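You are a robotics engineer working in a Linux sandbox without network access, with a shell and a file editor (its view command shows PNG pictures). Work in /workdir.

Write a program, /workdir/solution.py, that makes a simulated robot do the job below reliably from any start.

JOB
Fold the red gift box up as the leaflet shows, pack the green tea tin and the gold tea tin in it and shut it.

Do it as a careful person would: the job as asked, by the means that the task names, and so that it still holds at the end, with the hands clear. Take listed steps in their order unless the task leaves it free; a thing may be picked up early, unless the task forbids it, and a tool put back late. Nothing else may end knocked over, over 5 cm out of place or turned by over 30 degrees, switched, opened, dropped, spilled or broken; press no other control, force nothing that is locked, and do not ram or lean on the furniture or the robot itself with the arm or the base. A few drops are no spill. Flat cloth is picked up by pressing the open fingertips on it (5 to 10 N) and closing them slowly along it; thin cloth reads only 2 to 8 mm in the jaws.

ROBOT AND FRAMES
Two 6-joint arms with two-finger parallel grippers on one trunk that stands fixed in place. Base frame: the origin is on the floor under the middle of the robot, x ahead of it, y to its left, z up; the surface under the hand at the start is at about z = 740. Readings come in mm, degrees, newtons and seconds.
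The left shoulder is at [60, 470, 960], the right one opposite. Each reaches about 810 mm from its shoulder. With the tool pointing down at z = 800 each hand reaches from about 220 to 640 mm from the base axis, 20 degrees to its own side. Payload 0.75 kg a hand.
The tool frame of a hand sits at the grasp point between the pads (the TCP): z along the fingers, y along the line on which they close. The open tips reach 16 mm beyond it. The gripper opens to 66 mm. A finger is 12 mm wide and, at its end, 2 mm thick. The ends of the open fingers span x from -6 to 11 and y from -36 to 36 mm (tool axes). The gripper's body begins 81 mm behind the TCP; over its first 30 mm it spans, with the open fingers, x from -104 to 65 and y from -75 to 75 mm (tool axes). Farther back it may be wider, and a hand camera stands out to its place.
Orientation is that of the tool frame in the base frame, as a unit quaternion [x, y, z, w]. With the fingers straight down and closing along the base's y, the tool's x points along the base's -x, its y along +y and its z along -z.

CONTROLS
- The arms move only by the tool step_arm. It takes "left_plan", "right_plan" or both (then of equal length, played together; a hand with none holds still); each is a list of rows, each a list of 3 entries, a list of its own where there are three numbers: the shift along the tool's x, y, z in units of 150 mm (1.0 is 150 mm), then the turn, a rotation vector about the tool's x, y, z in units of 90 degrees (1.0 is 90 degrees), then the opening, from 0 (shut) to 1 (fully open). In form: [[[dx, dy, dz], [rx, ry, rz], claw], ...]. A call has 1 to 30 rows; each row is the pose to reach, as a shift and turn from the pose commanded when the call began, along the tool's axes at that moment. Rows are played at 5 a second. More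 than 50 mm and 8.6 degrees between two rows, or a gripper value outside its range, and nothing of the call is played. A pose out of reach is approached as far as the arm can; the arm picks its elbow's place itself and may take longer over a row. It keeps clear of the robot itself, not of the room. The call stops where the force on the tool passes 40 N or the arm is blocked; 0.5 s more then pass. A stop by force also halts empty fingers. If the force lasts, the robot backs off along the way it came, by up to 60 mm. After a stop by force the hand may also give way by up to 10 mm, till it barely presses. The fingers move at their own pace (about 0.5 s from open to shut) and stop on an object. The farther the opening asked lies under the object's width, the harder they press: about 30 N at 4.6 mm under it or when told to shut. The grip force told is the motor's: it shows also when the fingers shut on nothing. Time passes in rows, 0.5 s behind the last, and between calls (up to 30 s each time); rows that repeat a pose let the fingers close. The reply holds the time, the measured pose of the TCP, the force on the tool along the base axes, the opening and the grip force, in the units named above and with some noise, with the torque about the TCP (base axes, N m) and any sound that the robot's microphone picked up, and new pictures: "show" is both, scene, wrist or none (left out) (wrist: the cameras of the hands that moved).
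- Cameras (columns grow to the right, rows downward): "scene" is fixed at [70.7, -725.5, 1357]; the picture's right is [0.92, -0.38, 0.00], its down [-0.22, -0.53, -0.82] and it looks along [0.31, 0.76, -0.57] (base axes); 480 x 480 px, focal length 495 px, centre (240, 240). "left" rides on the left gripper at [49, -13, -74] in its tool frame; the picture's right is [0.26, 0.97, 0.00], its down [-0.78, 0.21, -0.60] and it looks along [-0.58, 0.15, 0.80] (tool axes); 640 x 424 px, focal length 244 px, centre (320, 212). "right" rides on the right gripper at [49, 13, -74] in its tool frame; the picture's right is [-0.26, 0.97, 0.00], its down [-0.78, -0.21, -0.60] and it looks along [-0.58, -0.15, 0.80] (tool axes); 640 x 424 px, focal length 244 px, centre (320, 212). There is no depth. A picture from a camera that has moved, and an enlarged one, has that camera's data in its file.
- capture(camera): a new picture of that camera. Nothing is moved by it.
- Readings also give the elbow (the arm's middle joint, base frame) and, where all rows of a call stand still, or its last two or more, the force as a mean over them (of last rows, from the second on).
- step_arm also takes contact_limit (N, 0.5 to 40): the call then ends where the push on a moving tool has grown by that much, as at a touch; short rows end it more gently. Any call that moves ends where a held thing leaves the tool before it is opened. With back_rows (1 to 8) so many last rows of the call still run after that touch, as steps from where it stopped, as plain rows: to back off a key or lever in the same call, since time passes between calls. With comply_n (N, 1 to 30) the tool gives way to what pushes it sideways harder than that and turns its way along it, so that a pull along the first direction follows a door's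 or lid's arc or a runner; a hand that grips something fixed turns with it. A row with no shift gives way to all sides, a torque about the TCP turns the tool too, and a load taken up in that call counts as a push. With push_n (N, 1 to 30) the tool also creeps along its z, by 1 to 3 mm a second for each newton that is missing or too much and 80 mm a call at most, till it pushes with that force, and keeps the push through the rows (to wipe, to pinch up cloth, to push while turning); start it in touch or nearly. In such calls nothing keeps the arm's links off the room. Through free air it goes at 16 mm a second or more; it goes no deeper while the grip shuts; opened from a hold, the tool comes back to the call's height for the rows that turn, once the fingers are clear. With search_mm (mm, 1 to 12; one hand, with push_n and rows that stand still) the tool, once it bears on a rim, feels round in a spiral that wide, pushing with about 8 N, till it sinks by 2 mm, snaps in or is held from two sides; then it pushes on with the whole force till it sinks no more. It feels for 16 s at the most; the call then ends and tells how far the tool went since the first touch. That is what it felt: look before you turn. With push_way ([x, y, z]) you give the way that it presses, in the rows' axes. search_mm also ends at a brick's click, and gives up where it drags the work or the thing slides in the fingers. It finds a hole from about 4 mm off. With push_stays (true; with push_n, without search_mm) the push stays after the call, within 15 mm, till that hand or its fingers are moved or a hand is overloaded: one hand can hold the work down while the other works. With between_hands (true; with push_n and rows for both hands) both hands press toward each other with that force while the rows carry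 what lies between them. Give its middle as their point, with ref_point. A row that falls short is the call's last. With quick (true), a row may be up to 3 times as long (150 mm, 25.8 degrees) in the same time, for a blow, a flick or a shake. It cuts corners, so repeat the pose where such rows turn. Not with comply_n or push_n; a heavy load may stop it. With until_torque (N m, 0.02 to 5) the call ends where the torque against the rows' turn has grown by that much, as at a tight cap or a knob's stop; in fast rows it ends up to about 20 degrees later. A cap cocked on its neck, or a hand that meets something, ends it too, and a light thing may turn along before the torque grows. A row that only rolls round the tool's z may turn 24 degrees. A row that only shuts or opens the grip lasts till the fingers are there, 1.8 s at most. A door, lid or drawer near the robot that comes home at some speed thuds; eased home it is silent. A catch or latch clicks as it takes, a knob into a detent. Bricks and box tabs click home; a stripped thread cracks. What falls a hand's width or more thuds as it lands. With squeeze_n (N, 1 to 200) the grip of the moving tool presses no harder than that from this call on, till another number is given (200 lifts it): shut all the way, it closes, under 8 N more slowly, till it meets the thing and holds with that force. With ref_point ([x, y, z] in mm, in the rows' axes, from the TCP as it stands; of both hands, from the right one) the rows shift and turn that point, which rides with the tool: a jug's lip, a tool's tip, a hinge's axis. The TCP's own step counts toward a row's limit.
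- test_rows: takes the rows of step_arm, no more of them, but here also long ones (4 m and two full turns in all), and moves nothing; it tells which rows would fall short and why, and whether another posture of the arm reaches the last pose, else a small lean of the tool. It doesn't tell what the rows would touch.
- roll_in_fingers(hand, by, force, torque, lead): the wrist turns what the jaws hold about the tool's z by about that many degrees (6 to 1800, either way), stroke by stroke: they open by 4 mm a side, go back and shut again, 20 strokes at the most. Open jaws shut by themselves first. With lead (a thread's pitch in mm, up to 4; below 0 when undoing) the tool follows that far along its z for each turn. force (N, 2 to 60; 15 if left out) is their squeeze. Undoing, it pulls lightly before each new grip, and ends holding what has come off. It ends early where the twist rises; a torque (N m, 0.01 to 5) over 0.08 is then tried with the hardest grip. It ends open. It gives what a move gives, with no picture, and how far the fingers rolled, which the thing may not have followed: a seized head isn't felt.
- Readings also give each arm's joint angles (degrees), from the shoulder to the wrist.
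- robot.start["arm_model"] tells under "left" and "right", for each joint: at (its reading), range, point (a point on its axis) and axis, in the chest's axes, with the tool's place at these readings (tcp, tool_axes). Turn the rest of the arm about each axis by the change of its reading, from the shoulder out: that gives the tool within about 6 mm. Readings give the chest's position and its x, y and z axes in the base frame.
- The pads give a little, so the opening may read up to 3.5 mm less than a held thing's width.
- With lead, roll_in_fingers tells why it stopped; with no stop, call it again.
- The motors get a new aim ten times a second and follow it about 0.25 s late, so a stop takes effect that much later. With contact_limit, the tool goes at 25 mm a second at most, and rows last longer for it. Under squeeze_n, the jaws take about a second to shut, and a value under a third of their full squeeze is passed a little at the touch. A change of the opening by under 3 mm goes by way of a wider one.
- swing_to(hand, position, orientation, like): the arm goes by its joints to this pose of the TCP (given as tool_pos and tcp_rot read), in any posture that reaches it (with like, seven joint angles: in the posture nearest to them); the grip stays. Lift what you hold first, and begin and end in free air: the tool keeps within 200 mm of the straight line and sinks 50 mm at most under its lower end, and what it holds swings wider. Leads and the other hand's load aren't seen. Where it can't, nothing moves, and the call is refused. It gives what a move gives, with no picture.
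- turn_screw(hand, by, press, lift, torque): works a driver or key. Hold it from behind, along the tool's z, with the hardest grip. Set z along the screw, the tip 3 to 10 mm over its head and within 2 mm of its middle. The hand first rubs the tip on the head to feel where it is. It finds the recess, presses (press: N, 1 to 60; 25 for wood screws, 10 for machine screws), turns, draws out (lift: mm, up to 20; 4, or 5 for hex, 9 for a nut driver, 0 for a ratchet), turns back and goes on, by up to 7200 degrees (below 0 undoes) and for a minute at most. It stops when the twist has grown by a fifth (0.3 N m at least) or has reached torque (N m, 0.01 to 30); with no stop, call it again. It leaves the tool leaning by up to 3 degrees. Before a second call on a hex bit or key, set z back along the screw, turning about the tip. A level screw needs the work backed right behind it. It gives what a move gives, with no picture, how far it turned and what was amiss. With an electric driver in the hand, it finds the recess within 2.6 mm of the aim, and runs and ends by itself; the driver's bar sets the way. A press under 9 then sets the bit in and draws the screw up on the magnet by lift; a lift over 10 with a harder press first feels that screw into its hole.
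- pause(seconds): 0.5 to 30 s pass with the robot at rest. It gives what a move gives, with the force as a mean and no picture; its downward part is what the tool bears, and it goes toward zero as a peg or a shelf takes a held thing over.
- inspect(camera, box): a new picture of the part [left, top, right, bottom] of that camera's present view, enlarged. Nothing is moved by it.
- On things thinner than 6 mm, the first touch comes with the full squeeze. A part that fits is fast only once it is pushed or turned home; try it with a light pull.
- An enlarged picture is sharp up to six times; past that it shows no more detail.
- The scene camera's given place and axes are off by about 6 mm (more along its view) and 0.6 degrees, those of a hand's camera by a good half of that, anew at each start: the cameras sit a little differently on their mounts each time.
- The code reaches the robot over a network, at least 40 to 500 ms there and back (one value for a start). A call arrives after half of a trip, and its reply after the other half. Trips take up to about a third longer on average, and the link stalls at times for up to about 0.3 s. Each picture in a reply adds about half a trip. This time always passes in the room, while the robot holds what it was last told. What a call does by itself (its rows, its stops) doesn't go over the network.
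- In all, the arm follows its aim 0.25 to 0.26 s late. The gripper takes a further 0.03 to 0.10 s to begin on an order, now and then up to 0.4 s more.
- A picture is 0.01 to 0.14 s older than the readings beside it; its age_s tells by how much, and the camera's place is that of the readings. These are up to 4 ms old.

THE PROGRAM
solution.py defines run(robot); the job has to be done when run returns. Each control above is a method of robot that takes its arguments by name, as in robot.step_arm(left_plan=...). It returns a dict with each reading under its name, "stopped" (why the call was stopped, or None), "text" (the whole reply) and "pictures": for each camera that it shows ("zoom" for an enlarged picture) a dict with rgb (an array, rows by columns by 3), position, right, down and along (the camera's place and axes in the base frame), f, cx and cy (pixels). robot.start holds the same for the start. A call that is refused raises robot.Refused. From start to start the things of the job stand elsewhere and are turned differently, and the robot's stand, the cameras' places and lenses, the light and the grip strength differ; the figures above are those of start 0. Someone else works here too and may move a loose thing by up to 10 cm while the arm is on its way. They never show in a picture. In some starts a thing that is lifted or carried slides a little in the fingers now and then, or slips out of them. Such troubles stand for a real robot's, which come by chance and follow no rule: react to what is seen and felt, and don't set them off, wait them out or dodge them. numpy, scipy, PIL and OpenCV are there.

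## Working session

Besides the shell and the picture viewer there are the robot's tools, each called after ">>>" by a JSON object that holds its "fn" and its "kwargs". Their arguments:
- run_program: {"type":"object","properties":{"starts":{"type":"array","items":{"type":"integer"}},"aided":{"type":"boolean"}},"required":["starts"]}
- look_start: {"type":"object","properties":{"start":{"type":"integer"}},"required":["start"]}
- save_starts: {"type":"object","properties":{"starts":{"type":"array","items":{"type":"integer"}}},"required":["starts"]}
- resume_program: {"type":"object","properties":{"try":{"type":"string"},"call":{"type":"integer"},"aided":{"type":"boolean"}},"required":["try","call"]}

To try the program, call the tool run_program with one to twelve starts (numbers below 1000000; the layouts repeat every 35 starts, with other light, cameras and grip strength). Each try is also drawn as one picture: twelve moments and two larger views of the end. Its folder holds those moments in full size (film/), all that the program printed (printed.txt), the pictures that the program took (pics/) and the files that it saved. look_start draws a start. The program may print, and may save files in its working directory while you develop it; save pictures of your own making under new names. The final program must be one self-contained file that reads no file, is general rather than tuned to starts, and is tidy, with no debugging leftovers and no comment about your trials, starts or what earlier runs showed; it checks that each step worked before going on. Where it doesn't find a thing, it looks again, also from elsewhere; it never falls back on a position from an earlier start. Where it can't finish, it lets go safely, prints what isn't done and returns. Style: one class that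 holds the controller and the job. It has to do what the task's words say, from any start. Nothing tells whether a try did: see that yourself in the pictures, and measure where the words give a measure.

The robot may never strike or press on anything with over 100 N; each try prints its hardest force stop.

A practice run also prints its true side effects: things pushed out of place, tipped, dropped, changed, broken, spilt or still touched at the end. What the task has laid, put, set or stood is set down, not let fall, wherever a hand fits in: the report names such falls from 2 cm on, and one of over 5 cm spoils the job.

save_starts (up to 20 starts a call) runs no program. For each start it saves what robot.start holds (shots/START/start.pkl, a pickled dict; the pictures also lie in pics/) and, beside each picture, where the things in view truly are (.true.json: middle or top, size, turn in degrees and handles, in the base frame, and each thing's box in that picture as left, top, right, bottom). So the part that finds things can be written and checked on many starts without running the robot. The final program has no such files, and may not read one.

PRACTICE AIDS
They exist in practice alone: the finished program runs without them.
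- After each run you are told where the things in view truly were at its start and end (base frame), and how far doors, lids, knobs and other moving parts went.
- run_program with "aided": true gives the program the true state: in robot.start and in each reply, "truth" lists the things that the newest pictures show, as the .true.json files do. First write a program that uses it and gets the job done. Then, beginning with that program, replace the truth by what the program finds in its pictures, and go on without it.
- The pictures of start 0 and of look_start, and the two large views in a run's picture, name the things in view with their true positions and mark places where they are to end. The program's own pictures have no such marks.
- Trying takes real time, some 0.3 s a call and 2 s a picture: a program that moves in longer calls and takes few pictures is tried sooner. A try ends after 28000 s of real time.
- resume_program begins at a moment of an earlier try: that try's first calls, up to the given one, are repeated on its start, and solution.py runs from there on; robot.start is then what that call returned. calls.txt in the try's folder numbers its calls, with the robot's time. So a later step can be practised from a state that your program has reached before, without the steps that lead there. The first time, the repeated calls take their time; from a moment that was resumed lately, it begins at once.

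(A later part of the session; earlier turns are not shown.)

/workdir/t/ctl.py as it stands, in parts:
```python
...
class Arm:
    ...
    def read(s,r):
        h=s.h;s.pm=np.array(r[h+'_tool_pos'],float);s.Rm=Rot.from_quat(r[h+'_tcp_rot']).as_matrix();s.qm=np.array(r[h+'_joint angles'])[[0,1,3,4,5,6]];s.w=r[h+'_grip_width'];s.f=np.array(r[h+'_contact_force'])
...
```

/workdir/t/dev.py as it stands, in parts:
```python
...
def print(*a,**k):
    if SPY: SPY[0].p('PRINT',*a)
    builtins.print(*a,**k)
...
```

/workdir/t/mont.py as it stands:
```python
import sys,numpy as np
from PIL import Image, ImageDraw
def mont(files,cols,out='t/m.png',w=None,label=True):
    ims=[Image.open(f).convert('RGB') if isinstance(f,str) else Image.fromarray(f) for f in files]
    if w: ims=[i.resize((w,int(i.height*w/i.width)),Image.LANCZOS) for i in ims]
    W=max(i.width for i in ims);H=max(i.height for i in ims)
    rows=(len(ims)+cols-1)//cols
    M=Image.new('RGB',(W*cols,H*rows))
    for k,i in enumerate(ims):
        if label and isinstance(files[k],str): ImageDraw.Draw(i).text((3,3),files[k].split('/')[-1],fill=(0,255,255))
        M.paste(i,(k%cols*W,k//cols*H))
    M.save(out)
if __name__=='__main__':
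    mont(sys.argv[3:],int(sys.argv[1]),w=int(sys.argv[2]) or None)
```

View /workdir/t/m.png

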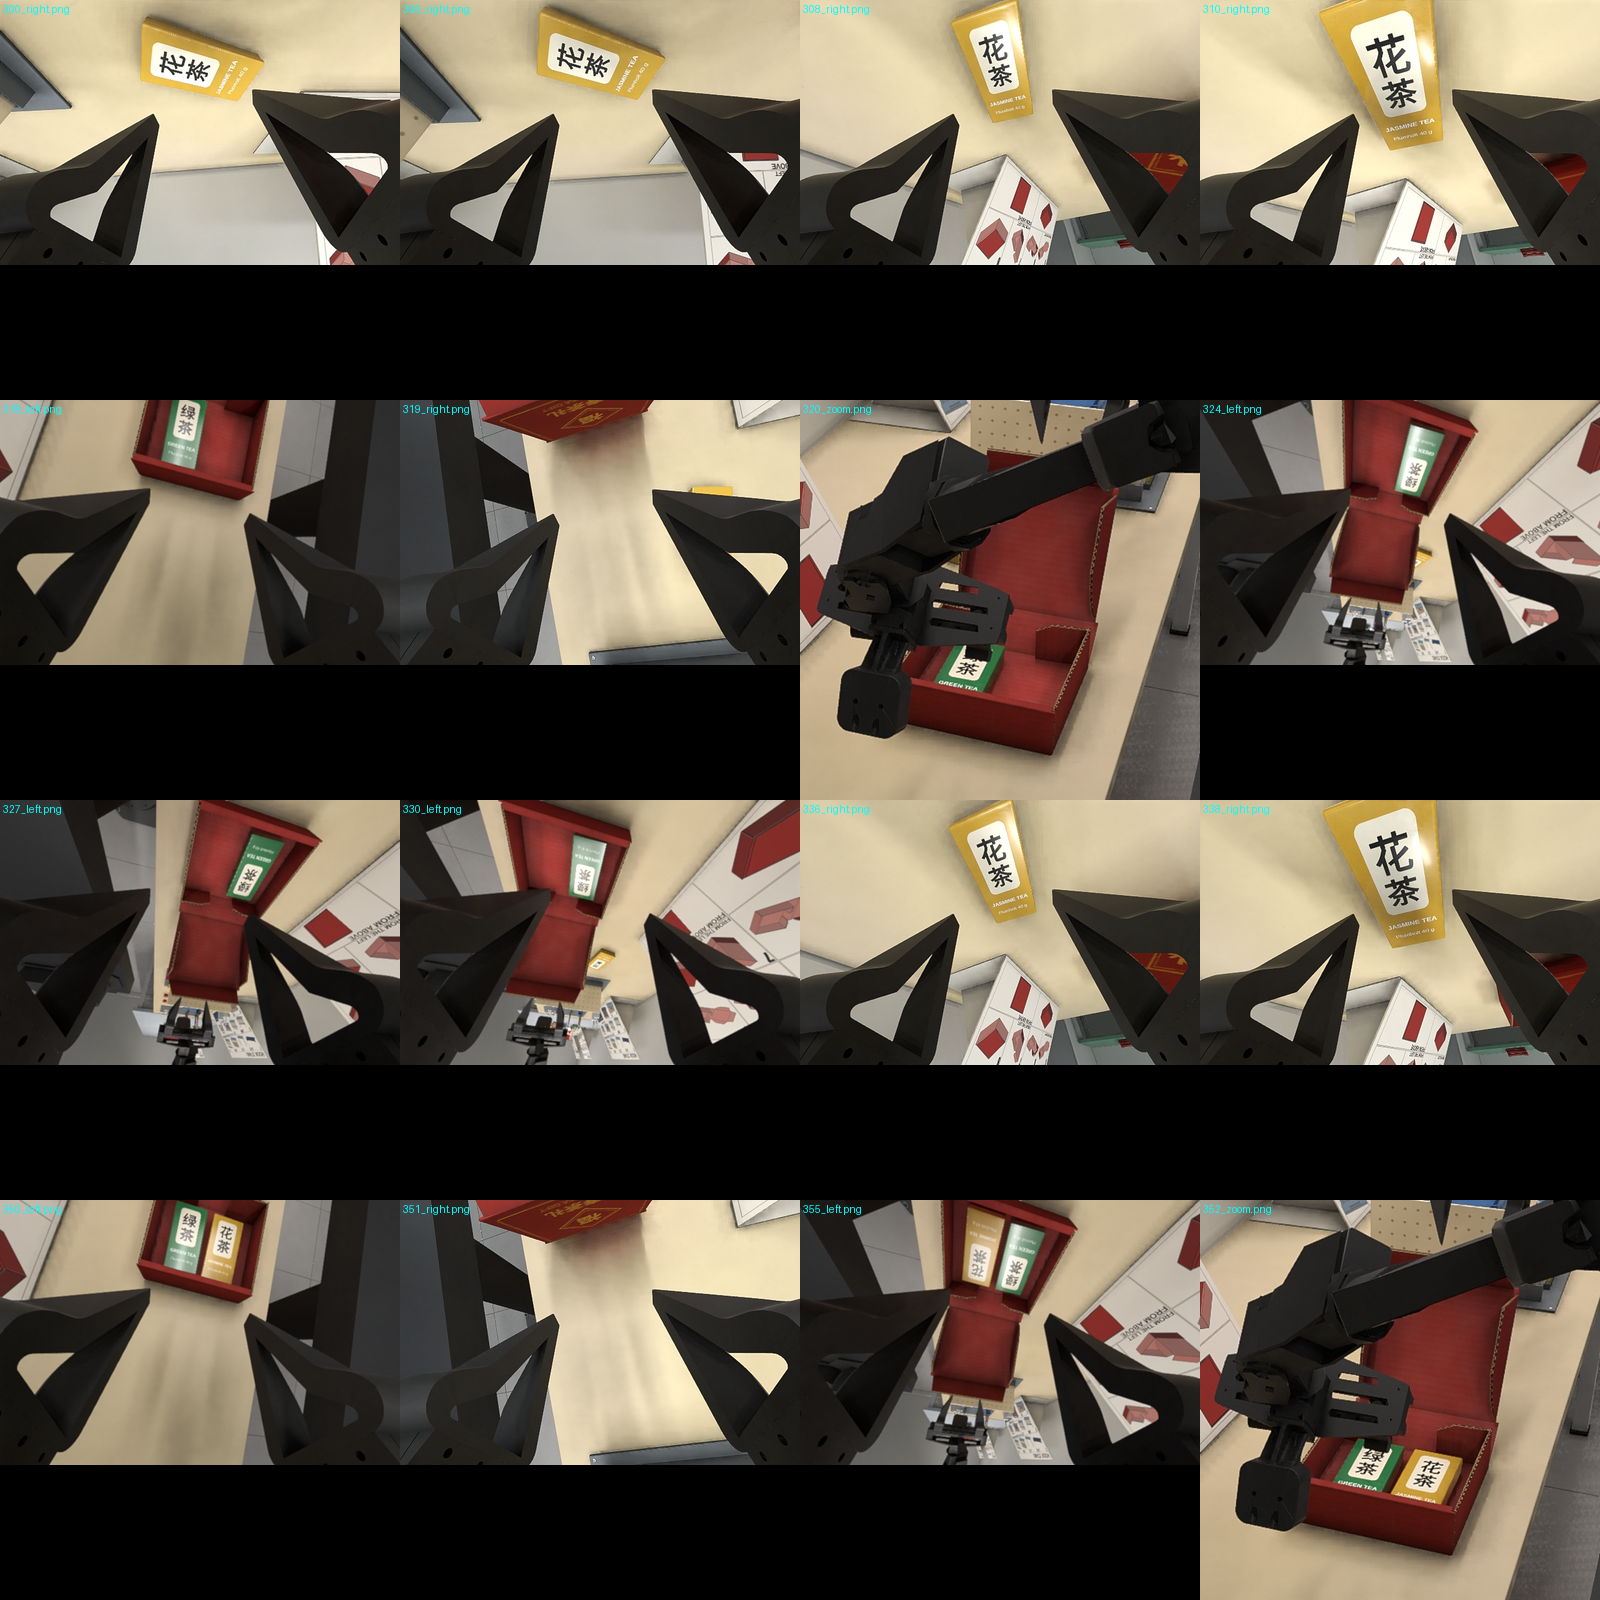

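```bash
cd /workdir && cp solution.py old/solution_final_074.py && cmp solution.py runs/074_start2126/solution.py && echo same && python3 - <<'E'
import glob,os,re,sys
sys.path.insert(0,'t')
from mont import mont
from PIL import Image, ImageDraw
import numpy as np
tray=[];end=[]
for d in sorted(glob.glob('runs/074_start*')):
    z=sorted(glob.glob(d+'/pics/*_zoom.png'))
    def lab(f):
        im=Image.open(f).convert('RGB').resize((330,330),Image.LANCZOS)
        ImageDraw.Draw(im).text((3,3),d[-4:]+' '+os.path.basename(f),fill=(0,255,255))
        return np.array(im)
    tray.append(lab(z[-4])); end.append(lab(z[-1]))
    print(d, open(d+'/printed.txt').read().strip().replace('\n',' | '))
mont(tray[:6]+end[:6]+tray[6:]+end[6:],6,out='t/m.png')
E
cat > solution.py <<'E'
def run(robot):
    print(robot.start["stopped"])
    print(robot.start["text"])
E
```

```text
same
runs/074_start2100 The box is folded, packed and shut.
runs/074_start2101 The box is folded, packed and shut.
runs/074_start2102 The box is folded, packed and shut.
runs/074_start2107 The box is folded, packed and shut.
runs/074_start2114 The box is folded, packed and shut.
runs/074_start2115 The box is folded, packed and shut.
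runs/074_start2117 The box is folded, packed and shut.
runs/074_start2122 The box is folded, packed and shut.
runs/074_start2124 The box is folded, packed and shut.
runs/074_start2126 Trouble while trying to pack the gold tin: a move was stopped. | The box is folded, packed and shut.
runs/074_start2128 The box is folded, packed and shut.
runs/074_start2132 The box is folded, packed and shut.
```

>>> {"fn": "resume_program", "kwargs": {"try": "074_start2126", "call": 271}}

```text
start 2126: the program ran to its end; ended at 708 s after 0 calls; force stops 0; side effects: gold tea tin was let fall 3 cm into its place; picture: runs/075_start2126/film.png
truly, at the start (base frame, mm): red gift box middle [425.0, 115.0, 741.0], turned -165.0 degrees; green tea tin middle [341.0, 361.0, 750.0], turned -159.0 degrees; red gift box inside top [425.0, 113.0, 743.0], turned -165.0 degrees; gold tea tin middle [579.0, -324.0, 750.0], turned 162.0 degrees; red gift box right back ear middle [344.0, -19.0, 741.0], turned to 0.0 degrees (shut 90.0, open 0.0); red gift box right lid wing middle [383.0, -119.0, 741.0], turned to 0.0 degrees (shut 90.0, open 0.0); red gift box inner wall middle [381.0, 276.0, 741.0], turned to -0.0 degrees (shut 90.0, open 0.0); red gift box left front ear middle [506.0, 248.0, 741.0], turned to -0.0 degrees (shut 90.0, open 0.0); red gift box wall top middle [388.0, 248.0, 741.0], turned to -0.0 degrees (shut 90.0, open 0.0); red gift box front wall middle [396.0, 219.0, 741.0], turned to -0.0 degrees (shut 90.0, open 0.0); red gift box back wall middle [453.0, 10.0, 741.0], turned to -0.0 degrees (shut 90.0, open 0.0); red gift box lid middle [481.0, -89.0, 741.0], turned to 0.0 degrees (shut 90.0, open 0.0); red gift box right side middle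 [316.0, 85.0, 741.0], turned to -0.0 degrees (shut 90.0, open 0.0); red gift box lid flap middle [506.0, -184.0, 741.0], turned to 0.0 degrees (shut 90.0, open 0.0); red gift box left side middle [534.0, 145.0, 741.0], turned to -0.0 degrees (shut 90.0, open 0.0); red gift box right front ear middle [287.0, 189.0, 741.0], turned to -0.0 degrees (shut 90.0, open 0.0)
truly, at the end (base frame, mm): red gift box middle [409.0, 34.0, 741.0], turned -178.0 degrees; green tea tin middle [441.0, -2.0, 753.0], turned 177.0 degrees; red gift box inside top [409.0, 33.0, 743.0], turned -178.0 degrees; gold tea tin middle [540.0, -321.0, 750.0], turned 168.0 degrees; red gift box left front ear middle [464.0, 113.0, 768.0], turned to 91.7 degrees (shut 90.0, open 0.0); red gift box right front ear middle [350.0, 111.0, 767.0], turned to 90.1 degrees (shut 90.0, open 0.0); red gift box wall top middle [405.0, 172.0, 742.0], turned to 0.5 degrees (shut 90.0, open 0.0); red gift box front wall middle [406.0, 143.0, 742.0], turned to 0.0 degrees (shut 90.0, open 0.0); red gift box inner wall middle [404.0, 202.0, 742.0], turned to -0.1 degrees (shut 90.0, open 0.0); red gift box lid flap middle [419.0, -275.0, 742.0], turned to 0.1 degrees (shut 90.0, open 0.0); red gift box left lid wing middle [518.0, -177.0, 742.0], turned to 0.2 degrees (shut 90.0, open 0.0); red gift box left side middle [496.0, 37.0, 768.0], turned to 89.5 degrees (shut 90.0, open 0.0); red gift box right side middle [323.0, 32.0, 768.0], turned to 91.8 degrees (shut 90.0, open 0.0); dotted back panel middle [470.0, -520.0, 812.0], turned 0.0 degrees; red gift box lid middle [416.0, -177.0, 741.0], turned to -0.0 degrees (shut 90.0, open 0.0); red gift box right back ear middle [355.0, -45.0, 767.0], turned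 to 90.3 degrees (shut 90.0, open 0.0)
truly, parts that move: red gift box right back ear turns from 90 (shut) to 0 (open) degrees: 0 at the start, -58.6 to 160.9 on the way, 90.3 at the end; red gift box right lid wing turns from 90 (shut) to 0 (open) degrees: 0 at the start, 0 to 0.3 on the way, 0.2 at the end; red gift box inner wall turns from 90 (shut) to 0 (open) degrees: -0 at the start, -0.8 to -0 on the way, -0.1 at the end; red gift box left front ear turns from 90 (shut) to 0 (open) degrees: -0 at the start, -52.4 to 161.9 on the way, 91.7 at the end; red gift box wall top turns from 90 (shut) to 0 (open) degrees: -0 at the start, -0.2 to 0.5 on the way, 0.5 at the end; red gift box front wall turns from 90 (shut) to 0 (open) degrees: -0 at the start, -0 to 0.7 on the way, 0 at the end; red gift box back wall turns from 90 (shut) to 0 (open) degrees: -0 at the start, -0.1 to 0.2 on the way, 0 at the end; red gift box lid turns from 90 (shut) to 0 (open) degrees: 0 at the start, -0.2 to 0.2 on the way, -0 at the end
stopped in row 10 (right hand): the held thing left the tool; the commanded pose is now the measured one
clock: 708.0
left_tool_pos: [399.0, 162.8, 916.6]
left_tcp_rot: [-0.615, 0.722, -0.246, -0.201]
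left_contact_force: [-1.6, 0.3, -0.8]
left_ft_torque: [0.05, -0.26, 0.18]
left_grip_width: 66.1
left_grasp_force: 0.1
left_joint angles: [29.1, 14.1, 0.0, 108.2, 45.4, 46.9, 81.1]
left_elbow: [173.8, 405.1, 1235.7]
right_tool_pos: [547.2, -321.3, 885.8]
right_tcp_rot: [-0.572, 0.809, 0.089, 0.1]
right_contact_force: [2.5, 0.7, 4.1]
right_ft_torque: [-0.08, 0.27, 0.05]
right_grip_width: 0.1
right_grasp_force: 24.5
right_joint angles: [11.5, 30.8, 0.0, 80.4, 15.6, 63.0, -65.5]
right_elbow: [262.9, -427.8, 1184.1]
right joints allow a turn about the tool's z of: [240.0, -110.0]
chest position: [0.0, 0.0, 959.9]
chest axes: [[1.0, 0.0, 0.0], [0.0, 1.0, 0.0], [0.0, 0.0, 1.0]]
stopped in row 10 (right hand): the held thing left the tool; the commanded pose is now the measured one
```

```bash
cd /workdir && cp old/solution_final_074.py solution.py && cmp solution.py runs/074_start2126/solution.py && echo "restored, same as run 074"
```

```text
restored, same as run 074
```

View /workdir/t/m.png

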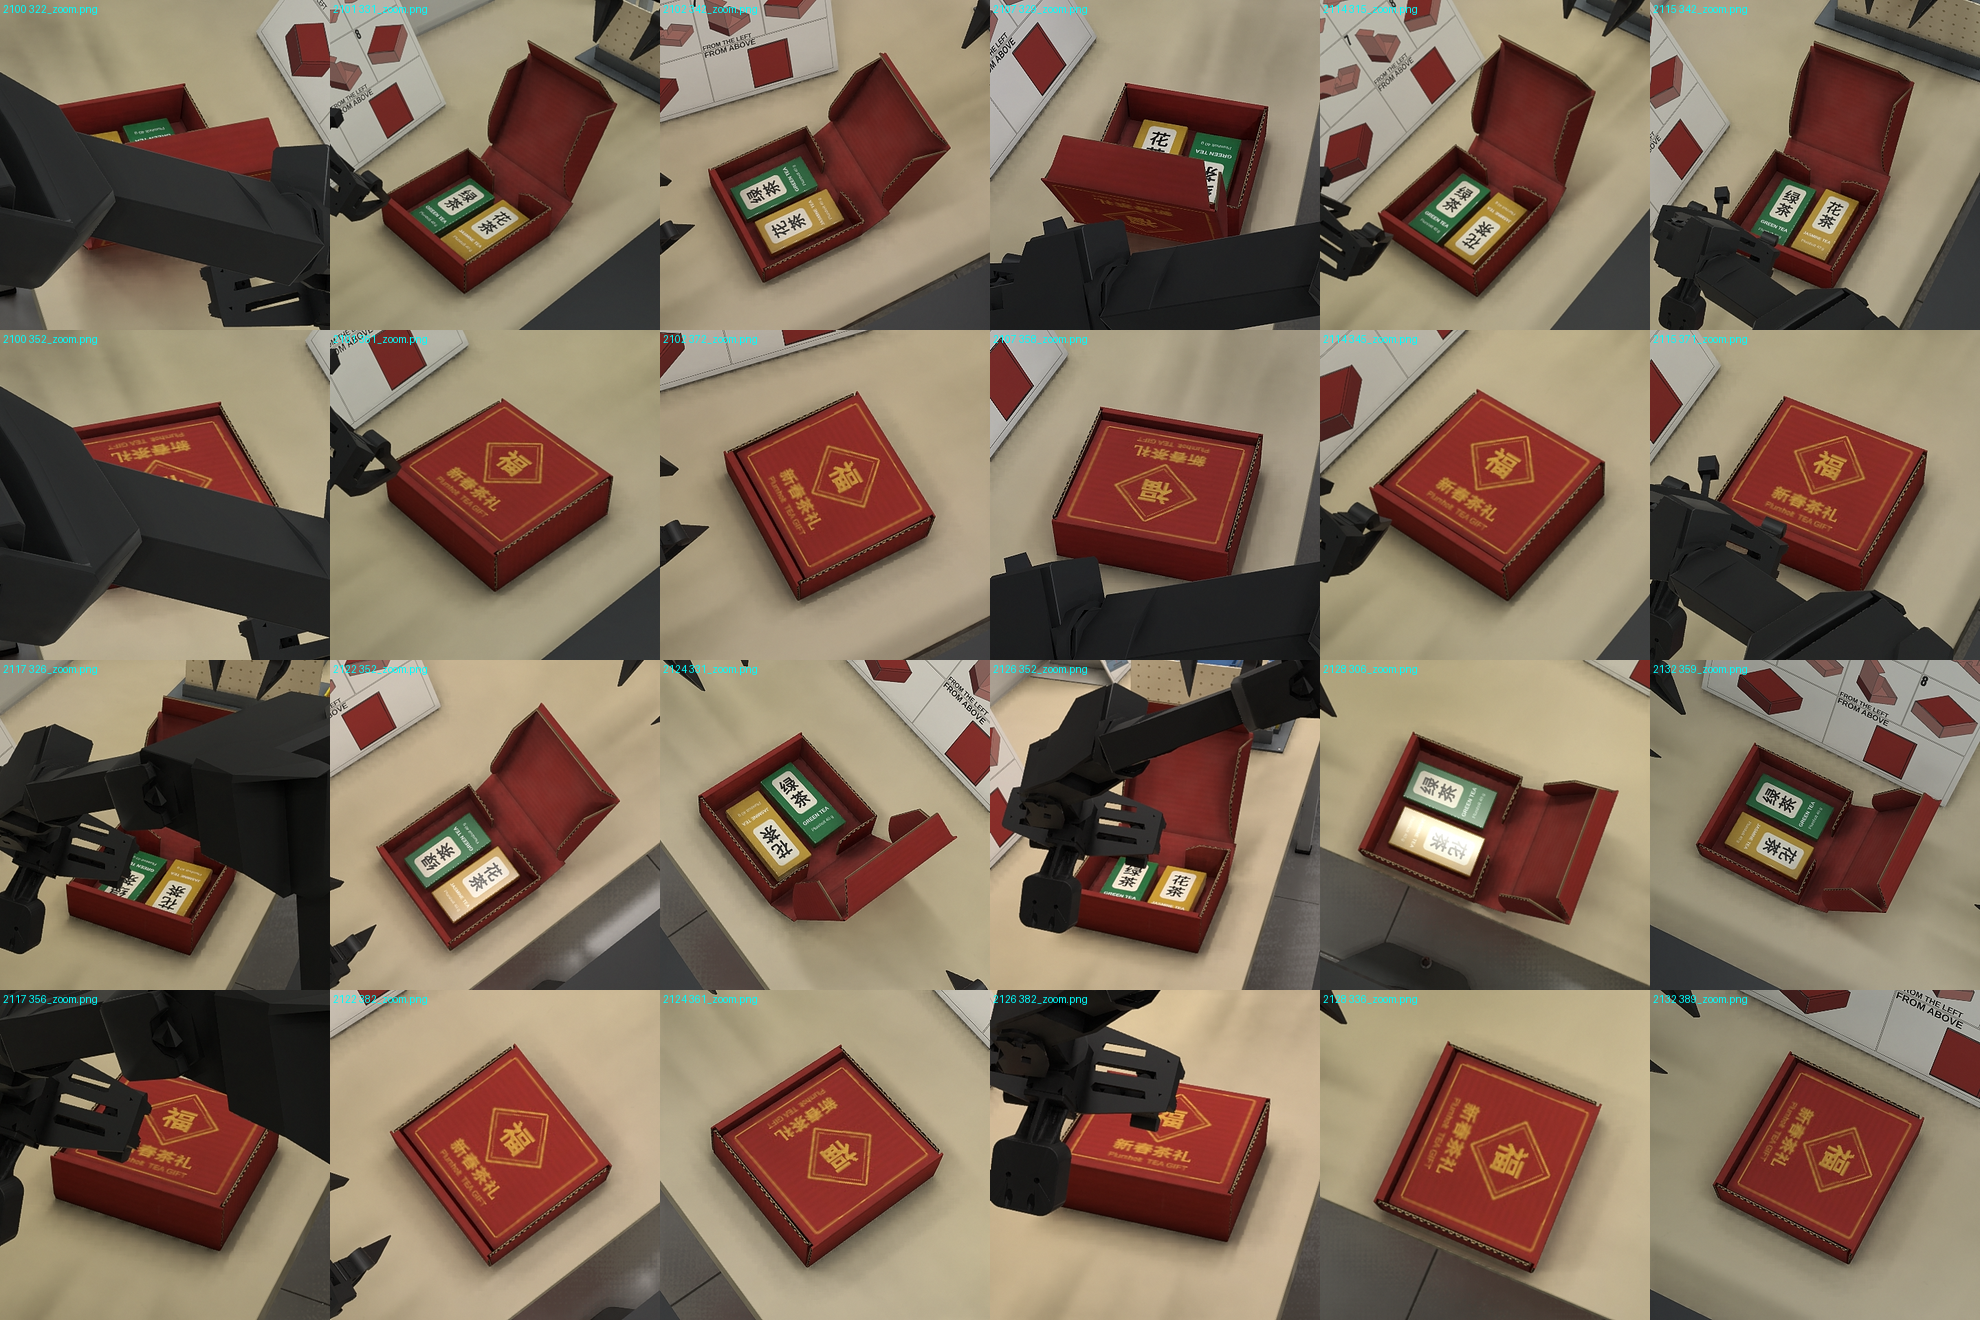

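```bash
cd /workdir && for d in runs/074_start*; do cmp -s solution.py $d/solution.py && echo -n "ok "; done; echo; python3 -m py_compile solution.py && echo compiles; grep -n -E "open\(|pickle|truth|imwrite|\.save\(|np\.load" solution.py; grep -n -E "^(class|def run|import|from) " solution.py; grep -n "print(" solution.py
```

```text
ok ok ok ok ok ok ok ok ok ok ok ok 
compiles
6:import re
7:from contextlib import suppress
8:from functools import partial
9:from itertools import chain
10:from types import SimpleNamespace
12:import cv2
13:import numpy as np
14:from scipy.spatial.transform import Rotation
104:class Failure(Exception):
182:class GiftBoxJob:
721:            free |= self.footprint(place, 10)
725:    def footprint(place, margin):
1395:                print(f"Trouble while trying to {what}: {trouble}.")
1424:                if all(self.free[self.footprint(tin + part * move, part * margin)].all() for part in (1, 0.5)):
1506:                print(f"Giving up: {trouble}. Not done: {', '.join(name for name, _ in stages[number:])}.")
1510:        print("The box is folded, packed and shut.")
```

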